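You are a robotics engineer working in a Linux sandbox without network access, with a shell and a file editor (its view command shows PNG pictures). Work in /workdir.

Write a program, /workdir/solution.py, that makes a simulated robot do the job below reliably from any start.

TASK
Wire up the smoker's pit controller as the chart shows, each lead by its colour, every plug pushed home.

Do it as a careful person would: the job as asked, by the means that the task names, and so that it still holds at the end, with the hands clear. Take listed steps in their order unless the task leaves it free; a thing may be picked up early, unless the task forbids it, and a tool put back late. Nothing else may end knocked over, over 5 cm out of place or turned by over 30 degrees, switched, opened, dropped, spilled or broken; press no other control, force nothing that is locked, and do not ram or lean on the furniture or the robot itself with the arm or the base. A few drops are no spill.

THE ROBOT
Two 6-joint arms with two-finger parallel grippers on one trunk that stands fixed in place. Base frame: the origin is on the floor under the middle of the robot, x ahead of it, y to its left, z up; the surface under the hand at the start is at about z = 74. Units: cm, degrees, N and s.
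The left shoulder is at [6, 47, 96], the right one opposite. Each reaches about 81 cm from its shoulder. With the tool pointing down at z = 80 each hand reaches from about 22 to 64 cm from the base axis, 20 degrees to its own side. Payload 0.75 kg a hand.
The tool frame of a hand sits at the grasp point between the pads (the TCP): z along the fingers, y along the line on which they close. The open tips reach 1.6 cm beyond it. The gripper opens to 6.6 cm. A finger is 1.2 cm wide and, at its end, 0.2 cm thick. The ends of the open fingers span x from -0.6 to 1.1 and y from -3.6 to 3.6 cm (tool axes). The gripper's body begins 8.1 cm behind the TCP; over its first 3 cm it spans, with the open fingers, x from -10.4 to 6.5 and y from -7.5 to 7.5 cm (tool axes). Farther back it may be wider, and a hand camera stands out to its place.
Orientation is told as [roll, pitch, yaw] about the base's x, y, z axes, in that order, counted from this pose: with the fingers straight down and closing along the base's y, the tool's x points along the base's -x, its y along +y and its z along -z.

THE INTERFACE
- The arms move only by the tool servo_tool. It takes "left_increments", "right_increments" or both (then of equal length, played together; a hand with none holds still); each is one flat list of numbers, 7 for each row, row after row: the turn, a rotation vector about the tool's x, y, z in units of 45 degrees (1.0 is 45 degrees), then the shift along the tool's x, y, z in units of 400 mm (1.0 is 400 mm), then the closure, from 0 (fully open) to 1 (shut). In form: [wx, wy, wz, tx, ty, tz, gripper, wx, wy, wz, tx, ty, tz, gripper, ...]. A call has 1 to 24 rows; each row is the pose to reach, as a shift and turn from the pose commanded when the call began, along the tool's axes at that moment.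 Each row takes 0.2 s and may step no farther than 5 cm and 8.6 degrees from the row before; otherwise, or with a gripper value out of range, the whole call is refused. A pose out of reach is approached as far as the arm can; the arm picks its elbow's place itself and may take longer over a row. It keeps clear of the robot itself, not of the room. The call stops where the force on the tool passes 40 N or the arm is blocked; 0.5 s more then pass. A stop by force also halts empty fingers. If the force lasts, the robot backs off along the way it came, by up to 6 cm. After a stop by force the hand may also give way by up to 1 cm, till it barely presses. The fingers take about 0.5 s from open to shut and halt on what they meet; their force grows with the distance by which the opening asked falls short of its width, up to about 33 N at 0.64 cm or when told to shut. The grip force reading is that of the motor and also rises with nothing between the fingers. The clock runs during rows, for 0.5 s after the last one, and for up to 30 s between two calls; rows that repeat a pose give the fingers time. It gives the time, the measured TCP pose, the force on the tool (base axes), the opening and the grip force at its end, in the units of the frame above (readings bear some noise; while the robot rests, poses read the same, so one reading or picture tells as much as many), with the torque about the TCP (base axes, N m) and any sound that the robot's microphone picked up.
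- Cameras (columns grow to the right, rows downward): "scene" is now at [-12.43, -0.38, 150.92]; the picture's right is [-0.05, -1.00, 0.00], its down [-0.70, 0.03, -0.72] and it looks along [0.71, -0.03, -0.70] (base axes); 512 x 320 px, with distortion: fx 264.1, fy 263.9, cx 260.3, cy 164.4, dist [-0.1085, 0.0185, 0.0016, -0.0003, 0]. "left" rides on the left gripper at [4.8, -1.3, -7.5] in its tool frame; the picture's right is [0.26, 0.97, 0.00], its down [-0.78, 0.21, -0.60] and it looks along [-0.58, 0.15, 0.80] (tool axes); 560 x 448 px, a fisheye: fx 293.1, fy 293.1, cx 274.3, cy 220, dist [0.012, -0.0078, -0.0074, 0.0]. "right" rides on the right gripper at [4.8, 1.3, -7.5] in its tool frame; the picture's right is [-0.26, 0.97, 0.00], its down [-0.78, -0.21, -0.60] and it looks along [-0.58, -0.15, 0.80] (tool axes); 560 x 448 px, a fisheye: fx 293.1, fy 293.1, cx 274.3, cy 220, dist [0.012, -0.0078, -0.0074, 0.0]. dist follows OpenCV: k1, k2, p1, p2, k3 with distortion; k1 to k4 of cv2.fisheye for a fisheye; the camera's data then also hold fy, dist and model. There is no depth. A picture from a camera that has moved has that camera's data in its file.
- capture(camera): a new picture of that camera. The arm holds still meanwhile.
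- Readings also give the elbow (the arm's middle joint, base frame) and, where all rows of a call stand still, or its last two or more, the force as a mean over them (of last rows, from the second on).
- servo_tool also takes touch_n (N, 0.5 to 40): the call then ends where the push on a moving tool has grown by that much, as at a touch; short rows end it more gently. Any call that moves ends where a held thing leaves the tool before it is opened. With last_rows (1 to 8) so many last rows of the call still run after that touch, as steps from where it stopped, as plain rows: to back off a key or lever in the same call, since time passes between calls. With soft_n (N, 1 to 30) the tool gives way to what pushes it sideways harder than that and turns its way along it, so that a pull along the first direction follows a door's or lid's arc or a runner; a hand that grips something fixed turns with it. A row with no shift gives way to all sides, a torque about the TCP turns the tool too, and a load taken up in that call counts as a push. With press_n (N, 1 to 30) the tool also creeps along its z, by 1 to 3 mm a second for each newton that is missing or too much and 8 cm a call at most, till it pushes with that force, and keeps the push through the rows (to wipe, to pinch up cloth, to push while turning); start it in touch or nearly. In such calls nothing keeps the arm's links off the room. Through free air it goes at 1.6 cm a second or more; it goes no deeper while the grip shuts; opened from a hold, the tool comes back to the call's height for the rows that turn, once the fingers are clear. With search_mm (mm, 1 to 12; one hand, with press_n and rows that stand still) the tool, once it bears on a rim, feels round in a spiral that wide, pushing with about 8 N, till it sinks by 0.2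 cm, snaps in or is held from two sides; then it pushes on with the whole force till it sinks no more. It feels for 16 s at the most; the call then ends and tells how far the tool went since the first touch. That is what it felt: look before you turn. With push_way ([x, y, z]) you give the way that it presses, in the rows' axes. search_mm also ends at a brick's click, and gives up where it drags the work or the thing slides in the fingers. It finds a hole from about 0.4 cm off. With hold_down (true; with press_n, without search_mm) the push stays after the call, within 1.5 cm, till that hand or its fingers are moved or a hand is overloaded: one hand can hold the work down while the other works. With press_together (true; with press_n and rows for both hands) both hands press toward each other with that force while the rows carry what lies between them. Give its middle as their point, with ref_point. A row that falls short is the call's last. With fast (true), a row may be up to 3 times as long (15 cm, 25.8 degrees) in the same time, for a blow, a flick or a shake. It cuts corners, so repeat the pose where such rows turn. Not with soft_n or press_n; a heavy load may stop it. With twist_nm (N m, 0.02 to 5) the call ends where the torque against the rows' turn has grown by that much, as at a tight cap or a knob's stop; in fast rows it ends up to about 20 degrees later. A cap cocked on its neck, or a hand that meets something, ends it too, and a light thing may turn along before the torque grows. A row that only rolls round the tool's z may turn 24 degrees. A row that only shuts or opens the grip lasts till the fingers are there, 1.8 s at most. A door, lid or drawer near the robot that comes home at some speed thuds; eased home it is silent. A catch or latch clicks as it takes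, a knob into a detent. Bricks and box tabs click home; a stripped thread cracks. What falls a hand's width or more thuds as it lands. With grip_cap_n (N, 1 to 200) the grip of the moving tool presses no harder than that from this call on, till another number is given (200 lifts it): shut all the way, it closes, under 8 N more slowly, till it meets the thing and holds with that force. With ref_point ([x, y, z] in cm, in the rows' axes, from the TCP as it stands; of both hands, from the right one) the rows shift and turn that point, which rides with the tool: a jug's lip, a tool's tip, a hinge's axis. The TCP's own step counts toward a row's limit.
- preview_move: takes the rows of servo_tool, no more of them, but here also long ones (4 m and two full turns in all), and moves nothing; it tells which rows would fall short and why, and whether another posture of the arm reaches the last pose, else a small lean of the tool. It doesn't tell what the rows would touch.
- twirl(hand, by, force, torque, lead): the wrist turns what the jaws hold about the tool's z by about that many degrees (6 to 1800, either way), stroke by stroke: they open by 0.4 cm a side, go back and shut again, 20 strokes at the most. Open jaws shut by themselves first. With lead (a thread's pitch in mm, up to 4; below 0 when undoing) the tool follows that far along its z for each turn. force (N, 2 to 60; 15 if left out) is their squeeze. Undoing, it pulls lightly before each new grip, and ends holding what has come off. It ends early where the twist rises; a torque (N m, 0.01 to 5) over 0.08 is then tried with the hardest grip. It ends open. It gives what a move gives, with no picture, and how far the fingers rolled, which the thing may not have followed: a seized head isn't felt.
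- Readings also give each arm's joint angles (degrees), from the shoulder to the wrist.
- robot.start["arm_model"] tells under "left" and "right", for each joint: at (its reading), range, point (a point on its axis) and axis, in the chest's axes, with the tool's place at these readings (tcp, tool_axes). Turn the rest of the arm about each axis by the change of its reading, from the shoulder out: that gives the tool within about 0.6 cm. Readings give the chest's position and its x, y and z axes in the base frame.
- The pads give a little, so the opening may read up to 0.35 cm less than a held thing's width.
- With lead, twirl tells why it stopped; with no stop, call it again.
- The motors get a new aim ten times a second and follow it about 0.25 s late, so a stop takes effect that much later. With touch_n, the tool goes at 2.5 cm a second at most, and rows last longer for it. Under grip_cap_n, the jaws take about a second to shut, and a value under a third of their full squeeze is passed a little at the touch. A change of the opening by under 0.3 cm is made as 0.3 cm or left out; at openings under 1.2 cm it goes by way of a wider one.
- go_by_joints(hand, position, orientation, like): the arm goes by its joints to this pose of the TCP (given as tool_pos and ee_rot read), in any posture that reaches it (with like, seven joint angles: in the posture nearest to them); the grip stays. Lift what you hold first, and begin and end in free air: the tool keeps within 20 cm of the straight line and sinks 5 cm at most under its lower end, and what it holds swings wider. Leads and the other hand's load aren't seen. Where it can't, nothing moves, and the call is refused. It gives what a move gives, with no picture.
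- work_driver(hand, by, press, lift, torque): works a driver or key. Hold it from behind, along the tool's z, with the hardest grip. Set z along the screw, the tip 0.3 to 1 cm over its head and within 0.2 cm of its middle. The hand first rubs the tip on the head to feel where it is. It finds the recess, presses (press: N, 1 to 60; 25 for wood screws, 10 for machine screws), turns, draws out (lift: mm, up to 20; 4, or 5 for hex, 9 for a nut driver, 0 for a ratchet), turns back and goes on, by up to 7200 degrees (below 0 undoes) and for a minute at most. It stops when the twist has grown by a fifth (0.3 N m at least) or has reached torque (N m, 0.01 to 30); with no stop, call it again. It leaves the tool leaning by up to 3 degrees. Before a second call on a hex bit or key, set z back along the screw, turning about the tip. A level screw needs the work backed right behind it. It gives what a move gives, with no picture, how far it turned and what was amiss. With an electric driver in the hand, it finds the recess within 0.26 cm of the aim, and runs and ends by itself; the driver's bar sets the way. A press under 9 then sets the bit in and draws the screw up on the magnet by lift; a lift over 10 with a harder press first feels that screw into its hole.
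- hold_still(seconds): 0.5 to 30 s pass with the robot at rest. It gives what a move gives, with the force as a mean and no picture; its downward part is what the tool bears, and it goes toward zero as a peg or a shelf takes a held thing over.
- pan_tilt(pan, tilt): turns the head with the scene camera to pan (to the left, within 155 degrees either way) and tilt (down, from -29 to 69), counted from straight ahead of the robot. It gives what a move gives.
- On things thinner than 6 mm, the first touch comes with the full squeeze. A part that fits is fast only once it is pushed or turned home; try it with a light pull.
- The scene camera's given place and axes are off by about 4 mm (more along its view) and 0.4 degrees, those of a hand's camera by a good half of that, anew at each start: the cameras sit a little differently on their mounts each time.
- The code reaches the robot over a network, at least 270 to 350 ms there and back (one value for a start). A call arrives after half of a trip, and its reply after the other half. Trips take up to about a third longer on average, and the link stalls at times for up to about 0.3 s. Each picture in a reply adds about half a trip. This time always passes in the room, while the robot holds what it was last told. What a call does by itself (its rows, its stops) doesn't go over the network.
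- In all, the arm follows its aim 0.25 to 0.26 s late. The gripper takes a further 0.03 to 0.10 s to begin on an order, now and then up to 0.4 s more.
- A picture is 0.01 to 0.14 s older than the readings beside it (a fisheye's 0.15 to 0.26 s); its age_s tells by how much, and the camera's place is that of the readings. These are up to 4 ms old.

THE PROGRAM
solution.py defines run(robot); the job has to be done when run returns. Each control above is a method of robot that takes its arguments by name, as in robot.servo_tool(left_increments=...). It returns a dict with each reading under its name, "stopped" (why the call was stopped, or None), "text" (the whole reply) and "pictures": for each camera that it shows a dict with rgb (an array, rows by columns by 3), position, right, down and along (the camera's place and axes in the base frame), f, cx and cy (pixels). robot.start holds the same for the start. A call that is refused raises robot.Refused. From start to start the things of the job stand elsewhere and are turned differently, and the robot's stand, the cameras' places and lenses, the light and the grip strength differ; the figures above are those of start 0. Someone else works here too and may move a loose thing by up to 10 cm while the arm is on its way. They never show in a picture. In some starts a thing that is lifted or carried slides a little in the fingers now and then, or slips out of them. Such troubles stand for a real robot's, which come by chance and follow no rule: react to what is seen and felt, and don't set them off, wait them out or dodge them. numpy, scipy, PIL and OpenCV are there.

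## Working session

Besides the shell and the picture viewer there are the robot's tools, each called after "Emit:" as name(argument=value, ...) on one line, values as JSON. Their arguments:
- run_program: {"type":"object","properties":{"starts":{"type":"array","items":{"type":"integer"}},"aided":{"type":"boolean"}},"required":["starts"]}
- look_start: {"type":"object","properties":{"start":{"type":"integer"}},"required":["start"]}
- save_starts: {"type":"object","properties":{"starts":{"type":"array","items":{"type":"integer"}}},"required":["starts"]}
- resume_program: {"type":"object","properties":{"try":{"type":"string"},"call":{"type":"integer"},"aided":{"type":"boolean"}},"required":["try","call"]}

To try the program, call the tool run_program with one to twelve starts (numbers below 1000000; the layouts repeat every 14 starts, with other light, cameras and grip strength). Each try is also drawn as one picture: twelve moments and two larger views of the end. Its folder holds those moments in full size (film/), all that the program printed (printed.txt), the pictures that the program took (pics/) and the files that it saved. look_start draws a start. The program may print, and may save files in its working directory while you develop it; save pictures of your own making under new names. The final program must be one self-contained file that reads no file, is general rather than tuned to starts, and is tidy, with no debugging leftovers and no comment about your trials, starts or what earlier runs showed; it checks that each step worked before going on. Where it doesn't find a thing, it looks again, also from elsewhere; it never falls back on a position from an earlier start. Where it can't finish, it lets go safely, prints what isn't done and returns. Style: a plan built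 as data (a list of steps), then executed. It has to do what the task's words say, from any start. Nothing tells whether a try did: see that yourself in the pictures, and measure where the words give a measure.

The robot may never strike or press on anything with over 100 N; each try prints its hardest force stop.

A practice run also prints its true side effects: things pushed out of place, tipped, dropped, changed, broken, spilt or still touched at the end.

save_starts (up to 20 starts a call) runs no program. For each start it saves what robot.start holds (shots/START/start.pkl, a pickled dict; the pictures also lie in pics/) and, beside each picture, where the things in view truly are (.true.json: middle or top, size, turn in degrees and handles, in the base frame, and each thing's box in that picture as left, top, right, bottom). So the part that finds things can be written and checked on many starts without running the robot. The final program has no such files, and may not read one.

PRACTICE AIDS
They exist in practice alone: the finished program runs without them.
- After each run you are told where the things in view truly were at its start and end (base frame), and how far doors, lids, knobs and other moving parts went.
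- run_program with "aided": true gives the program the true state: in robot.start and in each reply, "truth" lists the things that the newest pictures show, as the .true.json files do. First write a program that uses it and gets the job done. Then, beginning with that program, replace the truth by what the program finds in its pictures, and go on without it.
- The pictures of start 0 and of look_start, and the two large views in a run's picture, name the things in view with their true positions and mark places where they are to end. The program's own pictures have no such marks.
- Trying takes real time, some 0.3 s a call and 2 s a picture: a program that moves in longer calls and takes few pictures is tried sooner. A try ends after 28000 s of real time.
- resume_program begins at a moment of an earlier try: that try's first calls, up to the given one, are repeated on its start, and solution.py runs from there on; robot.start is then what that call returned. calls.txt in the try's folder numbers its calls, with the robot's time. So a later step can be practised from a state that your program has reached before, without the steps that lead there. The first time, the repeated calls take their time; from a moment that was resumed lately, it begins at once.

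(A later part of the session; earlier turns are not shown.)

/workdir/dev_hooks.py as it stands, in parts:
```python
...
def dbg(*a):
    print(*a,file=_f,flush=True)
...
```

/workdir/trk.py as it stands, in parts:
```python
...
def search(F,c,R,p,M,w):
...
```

```bash
cd /workdir && cat > an28.py <<'E'
import sys,re,glob,collections,numpy as np
first=collections.defaultdict(list);late=collections.defaultdict(list)
for d in sorted(glob.glob('runs/015*')):
    st=int(d.split('start')[1]);bx=49 if st%14==2 else 54
    fresh=False;tx=None
    for l in open(d+'/dbg.txt'):
        if '-> push_home True' in l: fresh=True
        m=re.match(r'#(\d+) t=\d+ gap_at\((\w+), (.*)\)',l)
        if m: c=m[2];n=m[1];s=m[3]
        m=re.search(r'fit \w+ .* (\d+)/(\d+) .*true \[([\d.]+),.*\] (-?\d+) tilt (-?\d+)',l)
        if m: tx=float(m[3]);yaw=int(m[4]);til=int(m[5])
        m=re.match(r'\s+-> gap_at (\S+)',l)
        if m:
            home=bx-1.4+({'red':.9,'black':.9,'blue':1.3}.get(c,1.4)-.9)/2
            (first if fresh else late)[c].append((round(home-tx,2),float(m[1]),st,n,s));fresh=False
for name,D in(('first',first),('late',late)):
    for c,v in D.items():
        print(name,c,{k:'%d: %.2f+-%.2f'%(len(g),np.mean(g),np.std(g)) for k in sorted({x[0] for x in v}) for g in [[x[1] for x in v if x[0]==k]]})
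E
python3 an28.py; grep -h -A12 "push_home(" runs/018_start121/dbg.txt | grep -E "lean|push_home\(" | sed -E 's/ +/ /g; s/ T \[[^]]*\]//' | cut -c1-120 | head -50
```

```text
first blue {0.0: '26: -0.01+-0.04', 0.1: '1: 0.13+-0.00'}
first red {0.0: '21: 0.05+-0.03', 0.1: '2: 0.14+-0.03'}
first yellow {-0.05: '3: 0.03+-0.02', 0.05: '25: 0.04+-0.04', 0.15: '1: 0.11+-0.00'}
first black {0.0: '23: -0.09+-0.08', 0.1: '3: 0.11+-0.08'}
first green {0.05: '22: 0.04+-0.05', 0.15: '3: 0.13+-0.01'}
late red {0.0: '43: 0.06+-0.04', 0.1: '8: 0.14+-0.04', 0.2: '4: 0.25+-0.00'}
late yellow {-0.05: '9: 0.02+-0.02', 0.05: '44: 0.05+-0.05', 0.15: '4: 0.16+-0.01', 0.25: '1: 0.22+-0.00'}
late blue {0.0: '29: 0.01+-0.04', 0.1: '10: 0.10+-0.01', 0.2: '5: 0.12+-0.01', 0.3: '2: 0.20+-0.01', 0.4: '2: 0.40+-0.03', 0.8: '2: 0.75+-0.01'}
late black {0.0: '46: -0.09+-0.06', 0.1: '7: 0.05+-0.09', 0.2: '1: -0.31+-0.00'}
late green {0.05: '40: 0.05+-0.05', 0.15: '4: 0.12+-0.01', 0.25: '1: 0.24+-0.00'}
#93 t=184 push_home(left:red:battery OUT)
 #94 lean 8 F [-7.8 -1.7 1.2] tip [ 0.29 0.02 -0.04] 
 #95 lean 14 F [-20.2 2.8 3.7] tip [ 0.49 0.03 -0.08] 
 #96 lean 19 F [-14.7 -1.1 1.7] tip [ 0.87 0.03 -0.05] {'snap': 1} 
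 #97 lean -2 F [-10.7 4.6 3.7] tip [ 0.85 0.03 -0.04] {'snap': 1} 
#112 t=224 push_home(right:blue:damper MOTOR)
 #113 lean 8 F [-4.1 2. 1.7] tip [ 0.43 -0.02 -0.06] 
 #114 lean 14 F [-12.9 -1.4 0.1] tip [ 0.78 -0.03 -0.05] 
 #115 lean 19 F [-16.2 0.4 1. ] tip [ 1.03 -0.04 -0.01] 
 #116 lean 24 F [-18.8 0.2 0.4] tip [ 1.48 -0.03 0.16] {'snap': 1} 
 #117 lean -2 F [-6. -1.9 6.2] tip [ 1.48 -0.01 0.15] {'snap': 1} 
#155 t=316 push_home(right:blue:controller DAMPER)
 #156 lean 8 F [-5.2 2.9 2.2] tip [ 0.45 -0.06 -0.04] 
 #157 lean 14 F [-9.1 2.2 1.3] tip [ 0.77 -0.05 -0.04] 
 #158 lean 19 F [-23. -8.8 0.4] tip [ 0.97 -0.08 -0.02] 
 #159 lean 24 F [-15.8 5.8 1.7] tip [ 1.39 -0.1 -0.01] {'snap': 1} 
 #160 lean -2 F [-7. -7.9 5.2] tip [ 1.39 -0.07 -0. ] {'snap': 1} 
#196 t=397 push_home(left:red:controller POWER)
 #197 lean 8 F [-0.4 -7.2 3.1] tip [ 0.44 0.06 -0.14] 
 #198 lean 14 F [-7.4 -4.4 3.8] tip [ 0.61 0.05 -0.13] 
 #199 lean 19 F [-16.6 1. 1.3] tip [ 1.02 0.08 -0.12] {'snap': 1} 
 #200 lean -2 F [-11.2 11.7 2.6] tip [ 1.02 0.06 -0.11] {'snap': 1} 
#261 t=533 push_home(left:green:hub MEAT)
 #262 lean 8 F [-5.7 0.2 -1. ] tip [ 0.39 0.1 -0.14] 
 #263 lean 14 F [-7.1 -3.7 0.3] tip [ 0.92 0.11 -0.11] 
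 #264 lean 19 F [-24.6 5.5 3.9] tip [ 1.07 0.11 -0.14] 
 #265 lean 24 F [-21.5 1.2 2.4] tip [ 1.52 0.12 -0.03] {'snap': 1} 
 #266 lean -2 F [-7.6 5.5 5.1] tip [ 1.51 0.11 -0.02] {'snap': 1} 
#327 t=677 push_home(left:green:controller MEAT)
 #328 lean 8 F [-10.7 10.3 2.6] tip [ 0.53 0.04 -0.03] 
 #329 lean 14 F [-10.3 -2.7 1.4] tip [ 0.98 0.04 -0.05] 
 #330 lean 19 F [-15.3 -1.2 1.8] tip [ 1.16 0.06 -0.07] 
 #331 lean 24 F [-27.1 10.1 4. ] tip [ 1.57 0.08 -0.07] {'snap': 1} 
 #332 lean -2 F [-13.9 21.8 5.1] tip [ 1.55 0.07 -0.05] {'snap': 1} 
#368 t=758 push_home(left:yellow:controller PIT)
 #369 lean 8 F [-12.3 7.5 -0.6] tip [ 0.47 0.09 -0.13] 
 #370 lean 14 F [-19.5 14.1 0.5] tip [ 0.86 0.09 -0.12] 
 #371 lean 19 F [-16. -2.9 4.5] tip [ 1.1 0.08 -0.15] 
 #372 lean 24 F [-30. 13.6 -0.2] tip [ 1.51 0.09 -0.08] {'snap': 1} 
 #373 lean -2 F [-10. 13.4 3.3] tip [ 1.5 0.07 -0.06] {'snap': 1} 
#408 t=841 push_home(left:yellow:hub PIT)
 #409 lean 8 F [-13.2 4.9 -0.1] tip [ 0.4 -0.02 -0.02] 
 #410 lean 14 F [-16.8 3.1 1.7] tip [0.71 0. 0.01] 
 #411 lean 19 F [-26.1 6.3 2.1] tip [ 0.85 -0. 0.01] 
 #412 lean 24 F [-18.7 -1.8 1. ] tip [1.39 0.02 0.16] {'snap': 1} 
 #413 lean -2 F [-12.7 8.7 6.3] tip [ 1.37 -0.01 0.17] {'snap': 1} 
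#453 t=930 push_home(right:black:controller FAN)
 #454 lean 8 F [-12.6 -8. 1.8] tip [ 0.45 -0.01 -0.02] 
 #455 lean 14 F [-17. -7.3 1.2] tip [ 0.69 -0.01 -0.04] 
 #456 lean 19 F [-23.7 -10.9 -1.1] tip [ 1.14 -0.01 -0.03] {'snap': 1} 
```

```bash
cd /workdir && wc -l src/*.py && cat src/10_base.py src/40_hand.py
```

```text
  136 src/10_base.py
  202 src/20_view.py
  168 src/30_plug.py
  301 src/40_hand.py
   19 src/50_scene.py
   92 src/55_grip.py
  569 src/60_job.py
 1487 total
import collections
import contextlib
import functools
import itertools

import cv2
import numpy as np
from scipy import ndimage
from scipy.linalg import block_diag
from scipy.spatial.transform import Rotation

# Lengths are in cm and angles in degrees. Poses are 4 x 4 matrices.
# The board frame has its origin in the controller's MEAT socket, x into the
# sockets, y to the left and z up.

# What the chart asks for: the two sockets that each lead joins.
CHART = {
    "red": ("battery OUT", "controller POWER"),
    "yellow": ("hub PIT", "controller PIT"),
    "green": ("hub MEAT", "controller MEAT"),
    "black": ("blower FAN", "controller FAN"),
    "blue": ("damper MOTOR", "controller DAMPER"),
}

# The build of the board.
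SOCKET_Y = {
    "battery OUT": 30.5, "hub PIT": 21.7, "hub MEAT": 17.3,
    "controller POWER": 8.4, "controller PIT": 4.2, "controller MEAT": 0.0,
    "controller FAN": -4.2, "controller DAMPER": -8.4,
    "blower FAN": -19.0, "damper MOTOR": -32.0,
}
SOCKET_HEIGHT = 78.5
TABLE = -4.5
PLATE = 1.03
CASES = [(28.3, 38.0, 7.5), (15.2, 24.2, 3.8), (-10.9, 10.9, 9.4), (-23.7, -14.8, 10.4), (-36.3, -28.5, 6.0)]  # y, y, top

# The build of the plugs. A plug's frame lies in the middle of its body, x towards its tip.
BODY_LENGTH, BODY_HEIGHT, BODY_ROUNDING, BOOT_LENGTH = 2.8, 1.3, 0.25, 0.9
LYING_HEIGHT = TABLE + BODY_HEIGHT / 2
BODY_WIDTH = {"red": 1.3, "yellow": 1.3, "green": 1.3, "black": 1.3, "blue": 1.6}
PIN_LENGTH = {"red": 0.9, "yellow": 1.4, "green": 1.4, "black": 0.9, "blue": 1.3}


# ---------------------------------------------------------------- poses

def rotation(vector):
    return cv2.Rodrigues(np.radians(np.asarray(vector, float)))[0]


def rotation_vector(matrix):
    skew = np.array([matrix[2, 1] - matrix[1, 2], matrix[0, 2] - matrix[2, 0], matrix[1, 0] - matrix[0, 1]]) / 2
    sine, cosine = np.linalg.norm(skew), (np.trace(matrix) - 1) / 2
    if cosine < -0.9:
        return np.degrees(cv2.Rodrigues(np.ascontiguousarray(matrix))[0].ravel())
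    return np.degrees(skew * np.arctan2(sine, cosine) / max(sine, 1e-12))


def pose(place=(0, 0, 0), axes=np.eye(3)):
    result = np.eye(4)
    result[:3, :3], result[:3, 3] = axes, place
    return result


def motion(six):
    """The pose of a shift (three numbers) and a rotation vector (three more)."""
    return pose(six[:3], rotation(six[3:]))


def difference(a, b):
    """The six numbers for which a @ motion(them) is b."""
    step = inverse(a) @ b
    return np.r_[step[:3, 3], rotation_vector(step[:3, :3])]


def shortfall(goal, a):
    """The shift and the turn, along the axes of the frame that both are given in, which take `a` to `goal`."""
    return np.r_[goal[:3, 3] - a[:3, 3], rotation_vector(goal[:3, :3] @ a[:3, :3].T)]


def inverse(a):
    return pose(-a[:3, :3].T @ a[:3, 3], a[:3, :3].T)


def carry(a, points):
    return np.asarray(points, float) @ a[:3, :3].T + a[:3, 3]


def angles(roll=0.0, pitch=0.0, yaw=0.0):
    return rotation([0, 0, yaw]) @ rotation([0, pitch, 0]) @ rotation([roll, 0, 0])


def tool_axes(roll=0.0, pitch=0.0, yaw=0.0):
    return angles(roll, pitch, yaw) @ np.diag([-1.0, 1.0, -1.0])


def squared_up(matrix):
    u, _, vt = np.linalg.svd(matrix)
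    return u @ vt


def unit(vectors):
    return vectors / np.maximum(np.linalg.norm(vectors, axis=-1, keepdims=True), 1e-9)


def heading(a):
    return np.degrees(np.arctan2(a[1, 0], a[0, 0]))


def tilt(a):
    """How far the x axis points down."""
    return -np.degrees(np.arcsin(np.clip(a[2, 0], -1, 1)))


def roll_of(a):
    return np.degrees(np.arctan2(a[2, 1], a[2, 2]))


def levelled(a):
    return pose(a[:3, 3], angles(yaw=heading(a)))


def raised(a, height):
    return pose([0, 0, height]) @ a


def distance(a, b):
    return np.linalg.norm(a[:3, 3] - b[:3, 3])


def wrapped(angle):
    return (angle + 180) % 360 - 180


class Trouble(Exception):
    """A step did not work."""


# ---------------------------------------------------------------- the arms

JOINTS = [0, 1, 3, 4, 5, 6]
STIFFNESS = np.array([3.1, 4.0, 7.0, 1.6, 2.5, 1.0])     # N m for a degree between command and joint
FULL_OPENING = 6.6
# Outermost points of the gripper in the tool's frame, with room to spare.
GRIPPER = np.array([[x, y, -7.7] for x in (-10.8, -8, -5.5, -3) for y in (-2.5, 2.5)]
                   + [[x, y, -7.7] for x in (-3, 3) for y in (-7.9, -5, 5, 7.9)]
                   + [[6.9, y, -6.9] for y in (-3, 3)]
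                   + [[-0.4 + 0.355 * (z - 1.6), y, z] for y in (-1.6, 1.6) for z in (1.3, -0.5, -2, -3.5, -5, -6.5)])
PLATFORM_FRONT, PLATFORM_TOP, TABLE_EDGE = 19, 86, 23     # in the base frame


class Chain:
    """The kinematics of one arm, in the base frame."""

    def __init__(self, start, name):
        model = start["arm_model"][name]
        chest = pose(start["chest position"], squared_up(np.array(start["chest axes"], float).T))
        self.rest = np.array(model["at"])[JOINTS]
        self.mirror = np.array([1, 1, 1, 1, 1, 1] if name == "left" else [-1, 1, 1, -1, 1, -1])
        self.points = carry(chest, model["point"])[JOINTS]
        self.axes = unit(np.array(model["axis"])[JOINTS] @ chest[:3, :3].T)
        self.tool = chest @ pose(model["tcp"], squared_up(np.array(model["tool_axes"]).T))
        self.shoulder = self.points[1]
        self.wrist = carry(inverse(self.tool), self.points[4])
        self.lengths = np.linalg.norm(self.points[[2, 4]] - self.points[[1, 2]], axis=1)
        self.zero = (self.mirror * self.rest)[:3] - self.arm_angles(self.points[4])

    def links(self, joints):
        moved = [np.eye(4)]
        for axis, point, turn in zip(self.axes, self.points, joints - self.rest):
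            spin = rotation(axis * turn)
            moved.append(moved[-1] @ pose(point - spin @ point, spin))
        return moved

    def forward(self, joints):
        return self.links(joints)[-1] @ self.tool

    def jacobian(self, joints):
        links = self.links(joints)
        tool = links[-1] @ self.tool
        axes = np.array([link[:3, :3] @ axis for link, axis in zip(links, self.axes)])
        points = np.array([carry(link, point) for link, point in zip(links, self.points)])
        return tool, np.vstack([np.radians(np.cross(axes, tool[:3, 3] - points)).T, axes.T])

    def solve(self, goal, joints):
        joints = np.array(joints, float)
        for _ in range(30):
            tool, jacobian = self.jacobian(joints)
            error = shortfall(goal, tool)
            if np.abs(error).max() < 1e-3:
                break
            step = np.linalg.solve(jacobian.T @ jacobian + 1e-4 * np.eye(6), jacobian.T @ error)
            joints += step * min(1, 15 / np.abs(step).max())
        return joints

    def reach(self, place, joints):
        """Turns the first three joints until the TCP is at this place."""
        joints = np.array(joints, float)
        for _ in range(6):
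            tool, jacobian = self.jacobian(joints)
            slopes = jacobian[:3, :3]
            joints[:3] += np.linalg.solve(slopes.T @ slopes + 1e-3 * np.eye(3), slopes.T @ (place - tool[:3, 3]))
        return joints

    def line(self, first, last, shares):
        """Postures between two others, with the TCP on a straight line and the wrist's joints turning evenly."""
        a, b = self.forward(first)[:3, 3], self.forward(last)[:3, 3]
        return [self.reach(a + share * (b - a), first + share * (last - first)) for share in shares]

    def arm_angles(self, wrist):
        """The arm's bearing to the right, the upper arm's lean and the elbow's bend, for a place of the wrist."""
        way, (upper, lower) = wrist - self.shoulder, self.lengths
        span = min(np.linalg.norm(way), upper + lower - 1e-6)
        lean = np.arctan2(np.hypot(*way[:2]), way[2]) - np.arccos((span ** 2 + upper ** 2 - lower ** 2) / (2 * span * upper))
        bend = np.arccos((span ** 2 - upper ** 2 - lower ** 2) / (2 * upper * lower))
        return np.degrees([-np.arctan2(way[1], way[0]), lean, bend])

    def posture(self, tool):
        """The joint angles for a tool pose, with the wrist bent the usual way."""
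        arm = self.arm_angles(carry(tool, self.wrist))
        frame = angles(pitch=arm[1] + arm[2] - 90, yaw=-arm[0])
        (xz, yz, zz), (xx, xy) = tool[:3, 2] @ frame, frame[:, 0] @ tool[:3, :2]
        wrist = np.degrees([np.arctan2(-yz, -zz), np.arccos(np.clip(xz, -1, 1)), np.arctan2(-xy, -xx)])
        return self.mirror * np.r_[arm + self.zero, wrist]

    def stretch(self, tool):
        """How far the wrist is from the shoulder."""
        return np.linalg.norm(carry(tool, self.wrist) - self.shoulder)


class Hand:
    """An arm with its gripper and camera. All poses that it takes and gives are true poses in the board frame.

    Every picture of the board refines `state`: the board's place and yaw, and the offsets of the joint readings.
    """

    def __init__(self, robot, name):
        self.robot, self.name, self.side = robot, name, 1 if name == "left" else -1
        self.chain = Chain(robot.start, name)
        self.joints, self.closure, self.heard = self.chain.rest, 0.0, collections.Counter()
        self.gripped = self.held = None     # a plug's pose in the tool's frame: as it was gripped, and as last seen
        self.errand = None
        self.read(robot.start)
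        self.start_from_reading()
        self.given_mount = inverse(self.reading) @ View(robot.start["pictures"][name]).given
        self.mount = self.given_mount
        self.begin(np.zeros(4))

    def begin(self, board):
        """Starts afresh from a rough place and yaw of the board."""
        self.state, self.seen_at = np.r_[board, np.zeros(6)], self.joints
        self.doubt = np.diag(np.square([0.7, 0.7, 0.3, 1.0, 1.5, 1.5, 1.5, 3.0, 3.0, 3.0]))

    def read(self, reply):
        self.stopped = reply.get("stopped")
        self.heard.update(sound for sound in ("snap", "pop") if sound in str(reply.get("heard")))
        self.reading = pose(reply[self.name + "_tool_pos"], tool_axes(*reply[self.name + "_ee_rot"]))
        self.joints = self.chain.solve(self.reading, np.array(reply[self.name + "_joint angles"])[JOINTS])
        self.opening = reply[self.name + "_opening"]
        self.force = np.array(reply[self.name + "_force"], float)

    @staticmethod
    def board_of(state):
        return pose(state[:3], angles(yaw=state[3]))

    def tool_of(self, state):
        return inverse(self.board_of(state)) @ self.chain.forward(self.joints + state[4:])

    @property
    def tool(self):
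        return self.tool_of(self.state)

    @property
    def camera(self):
        return self.tool @ self.mount

    def placed(self, tool):
        """A pose of the board frame in the base frame."""
        return self.board_of(self.state) @ tool

    def from_base(self, place, **turn):
        """The tool's pose at a place in the base frame."""
        return inverse(self.board_of(self.state)) @ pose(place, tool_axes(**turn))

    def ease(self, tool):
        """1 for a pose that the arm takes easily, below 0 for one out of reach, awkward or on the robot's platform."""
        tool = self.placed(tool)
        stretch = self.chain.stretch(tool)
        roll, bend, spin = np.abs(self.chain.posture(tool)[3:])
        x, _, z = carry(tool, GRIPPER).T
        return min(1, (59.2 - stretch) / 3, (stretch - 20) / 3, (bend - 7) / 10, (120 - bend) / 10, (130 - roll) / 30,
                   (165 - spin) / 20, np.maximum(x - PLATFORM_FRONT, z - PLATFORM_TOP).min())

    # moving

    def start_from_reading(self):
        """The joints are meant to be at `aim`. The pose commanded, `order`, leads them by `slack` and `trim`."""
        self.order, self.aim, self.slack, self.trim = self.reading, self.joints, np.zeros(6), np.zeros(6)

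    def order_for(self, joints):
        tool = self.chain.forward(joints + self.slack)
        return pose(tool[:3, 3] + self.trim[:3], rotation(self.trim[3:]) @ tool[:3, :3])

    def send(self, orders):
        """Plays commanded poses, one a row, or more rows where a step is too long for one."""
        path = []
        for last, order in zip([self.order] + orders, orders):
            step = difference(last, order)
            count = 1 + int(max(np.linalg.norm(step[:3]) / 4.8, np.linalg.norm(step[3:]) / 8))
            path += [last @ motion(step * (index + 1) / count) for index in range(count)]
        for first in range(0, len(path), 24):
            part = path[first:first + 24]
            steps = [difference(self.order, order) for order in part]
            rows = [np.r_[step[3:] / 45, step[:3] / 40, self.closure] for step in steps]
            self.read(self.robot.servo_tool(**{self.name + "_increments": np.ravel(rows).tolist()}))
            self.order = part[-1]
            if self.stopped:
                self.start_from_reading()
                return

    def follow(self, path):
        """Goes through postures, one a row, leading the big joints by the band within which friction holds them."""
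        orders = []
        for joints in path:
            play = np.array([0.15, 0.021 * self.chain.stretch(self.chain.forward(joints)), 0.45, 0, 0, 0])
            share = np.clip(np.abs(joints - self.aim) / 0.06 - 0.3, 0, 1)
            self.slack, self.aim = self.slack + share * (np.sign(joints - self.aim) * play - self.slack), joints
            orders.append(self.order_for(joints))
        self.send(orders + orders[-1:] * 2)
        if self.stopped:
            raise Trouble(f"the {self.name} arm was stopped: {self.stopped}")
        self.trim = np.clip(self.trim + 0.6 * shortfall(self.chain.forward(self.aim), self.reading), -2, 2)

    def posture(self, tool):
        """The true joint angles for a tool pose."""
        return self.chain.solve(self.placed(tool), self.chain.posture(self.placed(tool)))

    def move(self, *goals, speed=3.0):
        """Goes on straight lines through the tool poses given, at up to `speed` cm a row."""
        path, here = [], self.aim + self.state[4:]
        for goal in goals:
            there = self.posture(goal)
            tools = [self.chain.forward(joints) for joints in self.chain.line(here, there, np.linspace(0, 1, 7))]
            steps = np.array([difference(a, b) for a, b in zip(tools, tools[1:])])
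            count = 1 + int(max(6 * np.linalg.norm(steps[:, :3], axis=1).max() / speed,
                                6 * np.linalg.norm(steps[:, 3:], axis=1).max() / 5.5, np.abs(there - here).max() / 10))
            shares = np.arange(1, count + 1) / count
            if goal is goals[-1] and count > 1:
                shares = np.r_[shares[:-1], 1 - 0.3 / count, 1]
            path += self.chain.line(here, there, shares)
            here = there
        self.follow([joints - self.state[4:] for joints in path])

    def creep(self, *goals):
        """Goes slowly from pose to pose, and learns at each by how much the arm trails."""
        for goal in goals:
            self.move(goal, speed=0.6)

    def lean(self, point, forces):
        """Bears on what the tool touches at `point`, with one force for each row."""
        jacobian = self.chain.jacobian(self.joints)[1]
        lever = self.reading[:3, :3] @ point
        metres = (np.degrees(jacobian[:3]).T + np.cross(jacobian[3:].T, lever)) / 100
        turns = np.array(forces) @ angles(yaw=self.state[3]).T @ metres.T / STIFFNESS
        self.send([self.order_for(self.joints + turn) for turn in turns])
        self.aim = self.joints

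    def set_fingers(self, opening):
        self.closure = 1 - opening / FULL_OPENING
        self.send([self.order] * 3)

    # looking

    def picture(self):
        view = View(self.robot.capture(camera=self.name)["pictures"][self.name])
        self.reading = view.given @ inverse(self.given_mount)
        self.joints = self.chain.solve(self.reading, self.joints)
        view.hidden = finger_mask(view, self.mount, self.opening, (1, -1), 2)
        return view

    def fit_board(self, view, channels, reaches, start=None):
        sight = Sight(view, channels, lambda seen: BOARD_OUTLINE,
                      lambda change: inverse(self.tool_of(self.state + change) @ self.mount), None)
        return Fit([sight], self.doubt, reaches, start)

    def guesses(self, view, channels):
        """Changes of the state for which the plates of the board come to lie on white patches."""
        camera = self.camera
        size = view.focal[0] * PLATE / np.linalg.norm(SOCKETS - camera[:3, 3], axis=1).min()
        white = cv2.GaussianBlur(channels[0], (0, 0), 0.5 * size) - cv2.GaussianBlur(channels[0], (0, 0), 1.3 * size)
        plates = carry(inverse(camera), SOCKETS)
        turns = np.mgrid[-13:13.1:0.65, -13:13.1:0.65, -14:14.1:2].reshape(3, -1).T
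        uv = view.pixels(plates @ Rotation.from_rotvec(turns, degrees=True).as_matrix())
        scores = (ndimage.map_coordinates(white, [uv[..., 1], uv[..., 0]], order=1) * view.shows(uv)).sum(1)
        slopes = np.column_stack([difference(camera, self.tool_of(self.state + 0.01 * e) @ self.mount) / 0.01
                                  for e in np.eye(10)])
        gain = self.doubt @ slopes.T @ np.linalg.inv(slopes @ self.doubt @ slopes.T + 0.01 * np.eye(6))
        for _ in range(8):
            best = turns[np.argmax(scores)]
            scores[(np.abs(turns - best) < [2, 2, 5]).all(1)] = -np.inf
            yield gain @ np.r_[0, 0, 0, best]

    def look(self, search=False):
        """Takes a picture and refines the state by it. `view.located` tells whether the board was made out."""
        view = self.picture()
        drift = min(0.25, 0.04 + 0.02 * np.abs(self.joints - self.seen_at).max())
        self.doubt = self.doubt + np.diag(np.square([0.01, 0.01, 0.01, 0.01] + [0.5 * drift] * 3 + [drift] * 3))
        self.seen_at = self.joints
        channels = board_channels(view)
        if search:
            fit = max((self.fit_board(view, channels, (14, 9, 6, 4, 2), start) for start in self.guesses(view, channels)),
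                      key=lambda fit: np.sum(fit.matched[:, 9] < 2) + 0.3 * len(fit.matched))
        else:
            fit = self.fit_board(view, channels, (7, 4, 2))
            if fit.share < 0.6:
                wider = self.fit_board(view, channels, (14, 9, 6, 4, 2))
                fit = wider if len(wider.matched) > 1.25 * len(fit.matched) + 5 else fit
        view.located = len(fit.matched) >= 25 and fit.share > (0.55 if search else 0.35)
        if view.located:
            self.state, self.doubt = self.state + fit.values, fit.covariance
        view.camera = self.camera
        return view

    def find_mount(self):
        """Finds from the edges of the open fingers how the camera sits on the gripper."""
        view = self.picture()
        view.hidden[:] = 0
        warmth = view.rgb[..., 0] - 0.55 * view.rgb[..., 2]
        channels = (warmth / np.median(warmth[40:130, 150:410]) / 0.3)[None]
        rows = finger_outline(self.opening)
        sight = Sight(view, channels, lambda seen: rows, lambda six: inverse(self.given_mount) @ motion(six), None)
        fits = [Fit([sight], np.diag(np.square([0.2, 0.2, 0.2, 0.15, 0.15, 0.15])), (12, 8, 5, 3, 2), [x, y, 0, 0, 0, 0])
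                for x, y in ((0, 0), (0.3, 0), (-0.3, 0), (0, 0.25), (0, -0.25))]
        fit = max(fits, key=lambda fit: fit.share)
        if fit.share > 0.6:
            self.mount = inverse(motion(fit.values)) @ self.given_mount
        return fit.share > 0.6
```

```bash
cd /workdir && sed -n 1,420p src/60_job.py
```

```text
# ---------------------------------------------------------------- the job

STATIONS = (36, 20, 7, -7, -20, -36)
MAP_XS, MAP_YS = np.arange(-31, -0.6, 0.25), np.arange(-62, 62, 0.25)
MAP_CELLS = np.dstack(np.broadcast_arrays(MAP_XS[:, None], MAP_YS, TABLE))
# Where a plug's tip is aimed, one try after the other: towards the arm's own side, and upwards.
AIMS = [(0.08, 0.02), (0.16, 0.04), (0.08, 0.14), (0, 0), (0.08, -0.12)]
# The pushes in N, each with the depth that the tip must have reached for it.
PUSHES = [(8, -1), (14, 0.12), (19, 0.3), (24, 0.4), (29, 0.4), (36, 0.4)]
LEAD_REACH = 37     # how far a plug may be taken from the boot of its lead's other plug
TRAIL = pose([-6, 0, 3])     # from where a plug is brought to a spot on the table


def widened(cells, margin):
    """The cells of the table's map that lie within `margin` of these."""
    return cv2.dilate(cells.astype(np.uint8), np.ones((2 * round(margin / 0.25) + 1,) * 2, np.uint8)) > 0


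def middle_y(colour):
    return np.mean([SOCKET_Y[name] for name in CHART[colour]])


class Job:
    def __init__(self, robot):
        self.robot = robot
        self.hands = {name: Hand(robot, name) for name in ("left", "right")}
        self.parked, self.ready = set(), []
        self.board = None
        self.leads = {colour: np.zeros((len(MAP_XS), len(MAP_YS)), bool) for colour in CHART}
        self.served = {}     # for a socket, the hand that last brought a plug up to it, and its grip
        self.seated = {}     # for a socket whose plug has snapped in, the count of pops when it was last known to be home

    @property
    def free_hands(self):
        return [hand for hand in self.ready if hand.held is None]

    @property
    def pops(self):
        return sum(hand.heard["pop"] for hand in self.hands.values())

    # getting about

    def travel(self, hand, *goals):
        """Takes a hand to the poses given by way of free air, with the other arm out of the way."""
        for other in self.hands.values():
            if other is not hand and other.held is None:
                self.park(other)
        self.parked.discard(hand)
        detour = [aloft(hand.tool), aloft(goals[0])] if np.abs(difference(hand.tool, goals[0])).max() > 8 else []
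        hand.move(*detour, *goals)

    def park(self, hand):
        if hand not in self.parked:
            hand.move(aloft(hand.tool), hand.from_base([30, 46 * hand.side, 96]), speed=4)
            self.parked.add(hand)

    def anchors(self, colour):
        """Where the lead's cord leaves those of its plugs that are home."""
        return [np.array([-PLUGGED_LENGTH, SOCKET_Y[name], 0]) for name in CHART[colour] if name in self.seated]

    @property
    def loops(self):
        """The leads with both plugs home."""
        return [colour for colour in CHART if len(self.anchors(colour)) == 2]

    def overhead(self, hand, tool):
        """The tool's pose raised as far as the arm and the lead allow, so that the cord does not sweep the table."""
        for height in (16, 13, 10, 7, 5):
            place = np.r_[tool[:2, 3], height]
            for anchor in self.anchors(hand.errand.colour):
                way = place[:2] - anchor[:2]
                place[:2] = anchor[:2] + way * min(1, np.sqrt(LEAD_REACH ** 2 - height ** 2) / np.linalg.norm(way))
            lifted = aloft(pose(place, tool[:3, :3]))
            if hand.ease(lifted) > 0.1:
                break
        return lifted

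    def bring(self, hand, behind, goal):
        """Carries a plug high over the other leads, and comes down behind the goal so that the cord trails."""
        hand.move(self.overhead(hand, hand.tool), self.overhead(hand, behind), behind, speed=2)
        hand.move(goal, speed=1.5)

    # finding things

    def find_the_board(self):
        for hand in self.hands.values():
            hand.move(hand.from_base([30, 46 * hand.side, 96]), speed=4)
            self.parked.add(hand)
        for pan, down in ((0, 50), (0, 42), (10, 56), (-10, 46)):
            self.robot.pan_tilt(pan=pan, tilt=down)
            self.board = find_board(View(self.robot.capture(camera="scene")["pictures"]["scene"]))
            if self.board is not None:
                return
        raise Trouble("the board was not found")

    def calibrate(self, name):
        """Learns how the camera sits on the hand, and how far the arm's readings are off."""
        if self.board is None:
            raise Trouble(f"the {name} hand has no board to go by")
        hand = self.hands[name]
        hand.begin(self.board)
        for x, y, pitch in ((32, 36, 25), (34, 22, 25), (36, 44, 20)):
            self.travel(hand, hand.from_base([x, y * hand.side, 90], pitch=pitch))
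            if hand.find_mount():
                break
        for x, y, z in ((33, 12, 98), (35, 20, 94), (36, 6, 93), (32, 26, 97)):
            hand.begin(self.board)
            self.travel(hand, hand.from_base([x, y * hand.side, z]))
            view = hand.look(search=True)
            if view.located and all(self.look_at_board(hand, *spot) for spot in ((10, 10, 30), (16, -15, 20), (26, 0, 25))):
                for y in (36, 20, 7):
                    self.survey(hand, y * hand.side)
                self.ready.append(hand)
                return
        raise Trouble(f"the {name} hand does not make out the board")

    @staticmethod
    def look_at_board(hand, y, yaw, pitch):
        hand.move(pose([-13, y * hand.side, 6], tool_axes(pitch=-pitch, yaw=yaw * hand.side)))
        return hand.look().located or hand.look(search=True).located

    def survey(self, hand, y):
        """Looks down on the table from one station and notes where the leads lie."""
        hand.closure = 0
        self.travel(hand, hand.from_base([32, y, 98]))
        view = hand.look()
        for colour, cells in self.leads.items():
            lead, shown = top_view(view, view.colours[colour], MAP_XS, MAP_YS, TABLE + 0.25)
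            shown &= np.abs(MAP_YS - view.camera[1, 3]) < 30
            cells[shown] = lead[shown] > 0.4
        self.leads["black"] &= ~widened(self.leads["blue"], 0.5)     # Blue blurred into the table looks black.
        return view

    def likely_y(self, colour):
        columns = np.nonzero(self.leads[colour])[1]
        return np.median(MAP_YS[columns]) if len(columns) else middle_y(colour)

    def stations(self, colour):
        """The stations with the free hands that serve them, the one nearest to the lead first."""
        likely = self.likely_y(colour) + self.board[1]
        return [(hand, y) for y in sorted(STATIONS, key=lambda y: abs(y - likely))
                for hand in self.free_hands if y * hand.side > 0]

    def contact(self, colour, other, margin):
        """The area, in square cm, with which a lead lies within `margin` of another."""
        return np.sum(self.leads[colour] & widened(self.leads[other], margin)) * 0.25 ** 2

    def locate(self, colour, socket, mistaken):
        """The loose plug that suits this socket: the left plug for the left socket, so that the lead is not twisted."""
        free, found = [name for name in CHART[colour] if name not in self.seated], []
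        for station in self.stations(colour):
            found = distinct(found + [(score, plug) for score, plug in find_plugs(self.survey(*station), colour)
                                      if score > CLEAR_SCORE or all(distance(plug, other) > 2 for other in mistaken)])
            if sum(score > CLEAR_SCORE for score, _ in found) >= len(free):
                break
        if not found:
            raise Trouble(f"no loose {colour} plug is to be seen")
        outer = max if socket == max(free, key=SOCKET_Y.get) else min
        return outer((plug for _, plug in found[:len(free)]), key=lambda plug: plug[1, 3])

    def examine(self, hand, colour, plug, tool):
        """Measures a plug from two places over it, with the fingers shut. Gives None if there is none."""
        hand.closure = 1
        above = tool @ HOVER
        self.travel(hand, max((raised(above @ pose([0, y, 0]), 1) for y in (5 * hand.side, -5 * hand.side)),
                              key=lambda aside: ease_at(hand, aside, self.seated)))
        side_view = hand.look()
        hand.move(above, speed=1.5)
        views = [hand.look(), side_view]
        for views in (views, views[::-1]):
            near = [other for _, other in find_plugs(views[0], colour, 0.75) if distance(other, plug) < 6]
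            if near:
                return squared(colour, measure_plug(views, colour, min(near, key=lambda other: distance(other, plug))))
        return None

    # choosing how to take a plug

    def ease_of_picking(self, hand, tool):
        return min(ease_at(hand, tool, self.seated), hand.ease(tool @ HOVER))

    def best_way(self, ways, plug, favoured=None):
        """Of the ways into a socket, the best one that can also pick this plug up, rated for both. Or None."""
        rated = []
        for ease, hand, pitch in ways:
            pick = self.ease_of_picking(hand, plug @ grip_pose(pitch))
            if pick > 0:
                rated.append(Way(min(pick, 0.6) + min(ease, 0.6) + 0.1 * (pick + ease) + 0.5 * (hand is favoured), hand, pitch))
        return max(rated, key=lambda way: way.ease, default=None)

    def free_spot(self, hand, colour, plug, grip, ways):
        """A place to lay the plug, clear of the other leads, from where it can be taken into its socket."""
        far = np.hypot(MAP_XS[:, None] - plug[0, 3], MAP_YS - plug[1, 3]) > 9
        others = np.any([cells & (far | (name != colour)) for name, cells in self.leads.items()], 0)
        room = cv2.distanceTransform((~others).astype(np.uint8), cv2.DIST_L2, 3) * 0.25
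        rows, columns = np.nonzero(self.leads[colour] & far)
        rest = np.array([MAP_XS[rows].mean(), MAP_YS[columns].mean()]) if len(rows) > 20 else plug[:2, 3]
        spots = []
        for x, y, yaw in itertools.product(np.arange(-22, -8, 1.5), np.arange(-40, 40.1, 1.5), (-40, -20, 0, 20, 40)):
            spot = lying(x, y, yaw)
            if distance(spot, plug) > 4 and all(np.linalg.norm(spot[:3, 3] - end) < LEAD_REACH - 3 for end in self.anchors(colour)):
                cells = (carry(spot, np.outer(np.arange(-4, 4), [1, 0, 0]))[:, :2] - [MAP_XS[0], MAP_YS[0]]) / 0.25
                clear = min((room[tuple(cells.astype(int).T)] + [1.5, 1, 0, 0, 0, 0, 0, 0]).min(), 3)
                bend = abs(wrapped(np.degrees(np.arctan2(y - rest[1], x - rest[0])) - yaw))
                spots.append((clear + 0.08 * min(-x, 16) - 0.03 * distance(spot, plug) - 0.012 * bend, spot))
        best = (-np.inf, None)
        for worth, spot in sorted(spots, key=lambda pair: -pair[0]):
            if worth + 2.8 < best[0]:
                break
            if ease_at(hand, spot @ grip, self.seated) > 0 and ease_at(hand, spot @ TRAIL @ grip) > 0:
                way = self.best_way(ways, spot)
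                if way and worth + 2 * way.ease > best[0]:
                    best = (worth + 2 * way.ease, spot)
        return best[1]

    def choose(self, colour, plug, ways, failures, favoured=None):
        """The hand, the tool's pose and the hold for taking up a plug, and the spot to lay it if it lies awkwardly."""
        holds = holds_on(colour)
        way = None if failures else self.best_way(ways, plug, favoured)
        if way:
            return way.hand, plug @ grip_pose(way.pitch), holds[0], None
        for index in range(failures, failures + len(holds)):
            hold, options = holds[index % len(holds)], []
            for hand, pitch, turn in itertools.product(self.free_hands, range(2, 43, 4), (0, 180)):
                tool = levelled(plug @ pose([hold.along, 0, 0])) @ grip_pose(pitch, turn, hold.height)
                ease = self.ease_of_picking(hand, tool)
                if ease > 0:
                    options.append((min(ease, 0.7) + 0.5 * (hand is favoured) - 0.01 * abs(pitch - 26) - turn / 180, hand, tool))
            for _, hand, tool in sorted(options, key=lambda option: -option[0])[:12]:
                spot = self.free_spot(hand, colour, plug, inverse(laid_flat(plug)) @ tool, ways)
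                if spot is not None:
                    return hand, tool, hold, spot
        raise Trouble(f"the {colour} plug is out of reach")

    # handling a plug

    def pick(self, hand, colour, plug, tool, hold):
        """Grips a plug from above. The fingers open only just over it, so as to part other cords."""
        rear = 1.5 * abs(plug[2, 0])
        if np.abs(difference(hand.tool, tool @ HOVER)).max() > 8:
            self.travel(hand, tool @ HOVER)
        hand.move(raised(tool, 3.2 + rear), raised(tool, 2.4 + rear), speed=1)
        seen, fit = fit_plug([hand.look()], colour, plug, [0.3, 0.3, 0.05, 1, 1, 5], (9, 6, 4, 2))
        if fit.share > 0.3:
            plug, tool = seen, seen @ inverse(plug) @ tool
        meant, tool = inverse(tool) @ plug, over_table(tool)
        hand.creep(raised(tool, 1.7 + rear), raised(tool, 1.15 + rear))
        hand.set_fingers(hold.thickness + 1.1)
        hand.creep(*(raised(tool, height) for height in np.arange(0, 1 + rear, 0.55)[::-1]))
        for _ in range(3):
            if 0.1 < hand.tool[2, 3] - tool[2, 3] < 0.55:
                hand.creep(tool)
        held = meant @ motion(difference(meant, inverse(hand.tool) @ plug) * [1, 0, 1, 0, 1, 0])
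        hand.set_fingers(0)
        if hand.stopped or hand.opening < 0.15:
            raise Trouble(f"the fingers missed the {colour} plug")
        hand.held = hand.gripped = held

    def crossed(self, plug):
        """Whether a plugged lead lies across the cord just behind this plug."""
        x, y, _ = np.moveaxis(carry(inverse(levelled(plug)), MAP_CELLS), -1, 0)
        behind = (x > -10) & (x < -1) & (np.abs(y) < 0.7 - 0.3 * x)
        return any(np.sum(self.leads[other] & behind) > 6 for other in self.loops)

    def lift(self, hand, plug):
        """Lifts the plug off the table. If another lead may ride on its cord, it is tipped up for that to slide off."""
        def worth(tool):
            return -tilt(tool @ hand.held) - 0.2 * np.abs(hand.posture(tool) - hand.joints).max()

        hand.move(pose(angles(yaw=heading(plug)) @ [-1.5, 0, 4]) @ hand.tool, speed=1.5)
        if self.crossed(plug):
            steep = [pose([-9, plug[1, 3], 7], angles(0, -up, heading(plug) + turn)) @ inverse(hand.held)
                     for up in (55, 45, 35) for turn in range(-60, 61, 15)]
            steep = [tool for tool in steep if min(ease_at(hand, tool), hand.ease(raised(tool, 6))) > 0.15]
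            if steep:
                tool = max(steep, key=worth)
                hand.move(tool, speed=1.5)
                hand.move(raised(tool, 6), speed=1)

    @staticmethod
    def check_grip(hand, colour):
        if not -0.25 < hand.opening - BODY_WIDTH[colour] < -0.03 or carry(inverse(hand.gripped), FINGER_HEEL)[2] > 0:
            raise Trouble(f"the fingers have no firm hold on the {colour} plug")

    def watch_plug(self, hand):
        """Looks how the plug sits in the fingers, in which it may have slid or turned."""
        view, colour, expected = hand.look(), hand.errand.colour, hand.tool @ hand.gripped
        self.check_grip(hand, colour)
        near_finger = finger_mask(view, hand.mount, hand.opening, (-hand.side,), 1)
        plug, fit = fit_plug([view], colour, expected, [0.2, 0.05, 0.12, 0.5, 2, 0.7], (9, 6, 4, 2), near_finger)
        score = fit.score + 15
        for pitch in (0, -35, -70, 30):
            other, fit = fit_plug([view], colour, expected @ pose(axes=angles(pitch=pitch)), [0.6, 0.05, 0.4, 0.5, 10, 0.7],
                                  (20, 14, 9, 6, 4, 2), near_finger)
            if fit.score > score:
                plug, score = other, fit.score
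        hand.held = inverse(hand.tool) @ plug
        if (distance(plug, expected) > 0.6 or abs(difference(expected, plug)[4]) > 16
                or ease_of_plugging(hand, colour, hand.errand.socket, inverse(hand.held), slack=0.4) < -0.5):
            raise Trouble(f"the {colour} plug has slid in the fingers")

    def lay_down(self, hand, spot, grip):
        """Lays the plug in the hand on a spot. One that stands on its narrow side is tipped over."""
        colour = hand.errand.colour
        rolls = (45, -45) if BODY_HEIGHT - 0.25 < hand.opening < BODY_WIDTH[colour] - 0.25 else (0,)
        tool = max((clear_of_table(colour, spot @ pose(axes=angles(roll)) @ grip, hand.held) for roll in rolls), key=hand.ease)
        self.bring(hand, spot @ TRAIL @ grip, raised(tool, 1.2))
        hand.creep(raised(tool, 0.2))
        self.let_go(hand)

    @staticmethod
    def let_go(hand):
        hand.set_fingers(max(hand.opening + 1.2, 2.4))
        hand.held = None
        hand.move(hand.tool @ pose([0, 0, -5]), speed=1.5)

    def put_away(self, hand):
        """Lays the plug down nearby after a mishap. One that is deep in its socket is left there."""
        colour, socket = hand.errand
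        if hand.opening < 0.15 or self.entered(hand):
            self.let_go(hand)
            return
        if self.depth(hand) > -1.5:
            self.withdraw(hand)
        self.leads[colour][:] = False
        grip, here = inverse(hand.gripped), laid_flat(hand.tool @ hand.gripped)
        spot = self.free_spot(hand, colour, here, grip, ways_into(self.ready, colour, socket))
        self.lay_down(hand, lying(-12, here[1, 3], heading(here)) if spot is None else spot, grip)

    def fetch(self, colour, socket):
        """Takes up the plug for a socket, and gives the hand. A plug that lies awkwardly is first laid elsewhere."""
        ways, plug, mistaken, failures = ways_into(self.free_hands, colour, socket), None, [], 0
        if not ways:
            raise Trouble(f"{socket} is out of reach")
        for _ in range(10):
            expected = self.locate(colour, socket, mistaken) if plug is None else plug
            examiner, tool, _, _ = self.choose(colour, expected, ways, failures)
            plug = self.examine(examiner, colour, expected, tool)
            if plug is None:
                mistaken.append(expected)
                continue
            hand, tool, hold, spot = self.choose(colour, plug, ways, failures, examiner)
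            if hand is not examiner:
                continue
            hand.errand = Errand(colour, socket)
            try:
                self.pick(hand, colour, plug, tool, hold)
                if spot is None:
                    self.check_grip(hand, colour)
                self.lift(hand, plug)
                if spot is None:
                    return hand
                self.lay_down(hand, spot, inverse(laid_flat(plug)) @ tool)
                plug, failures = spot, 0
            except Trouble as trouble:
                print(f"{trouble}; trying again")
                self.let_go(hand)
                plug, failures = None, failures + 1
        raise Trouble(f"the {colour} plug could not be picked up")

    # plugging in

    @staticmethod
    def depth(hand):
        """How far the tip of the plug in the hand has gone into its socket."""
        return carry(hand.tool @ hand.held, tip_of(hand.errand.colour))[0]

    def entered(self, hand):
        return self.depth(hand) > PIN_LENGTH[hand.errand.colour] - 0.4

    def withdraw(self, hand):
        hand.move(pose([-1.5 - self.depth(hand), 0, 0]) @ hand.tool, speed=0.6)

    def push_home(self, hand):
        """Pushes the plug harder and harder, wiggling it a little. If it snaps in, lets go and tells so."""
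        middle, last, hand.heard["snap"] = hand.held[:3, 3], 0, 0
        sway = [(5 * np.sin(turn), 5 * np.cos(turn)) for turn in np.radians(np.arange(0, 360, 45))]
        for push, least_depth in PUSHES:
            if hand.heard["snap"] or self.depth(hand) < least_depth:
                break
            ramp = [(force, 0, 0) for force in np.linspace(last, push, 4)[1:]]
            hand.lean(middle, ramp + [(push, *side) for side in sway] + [(push, 0, 0)] * 2)
            last = 0 if hand.stopped else push
        hand.lean(middle, [(0.5 * last, 0, 0)] + [(-2, 0, 0)] * 3)
        if not hand.heard["snap"]:
            return False
        self.seated[hand.errand.socket] = self.pops
        self.let_go(hand)
        return True

    def insert(self, hand):
        """Brings the plug up to the socket in small steps and pushes it home. After a miss it aims a little aside."""
        def tool(gap):
            return before_socket(colour, socket, gap, (outwards * hand.side, upwards)) @ inverse(hand.held)

        colour, socket = hand.errand
        for outwards, upwards in AIMS:
            hand.move(tool(3.2), speed=1.5)
            for gaps in ((2.5,), (1.8, 1.25)):
                hand.creep(*map(tool, gaps))
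                self.watch_plug(hand)
            self.served[socket] = hand, grip_pose(round(np.degrees(np.arcsin(hand.gripped[2, 0]))))
            hand.creep(*map(tool, (0.9, 0.6, 0.35, 0.12, -0.25)))
            if self.push_home(hand):
                return
            self.watch_plug(hand)
            if self.entered(hand):
                raise Trouble(f"the {colour} plug sticks in {socket}")
            self.withdraw(hand)
        raise Trouble(f"the {colour} plug does not find its way into {socket}")

    def tow(self, hand, away):
        """Draws the lead in the hand far out to that hand's side, keeping `away` from the board."""
        x, grip = max(-away, TABLE_EDGE + 10 - self.board[0]), inverse(hand.held)
        hand.move(self.overhead(hand, hand.tool), speed=2)
        hand.move(*(pose([x, y * hand.side, 14], angles(yaw=30 * hand.side)) @ grip for y in (26, 50)), speed=1.3)

    def deliver(self, hand):
        """Plugs in the plug in the hand. Its lead is first drawn out from any plugged one that it could pull on."""
```

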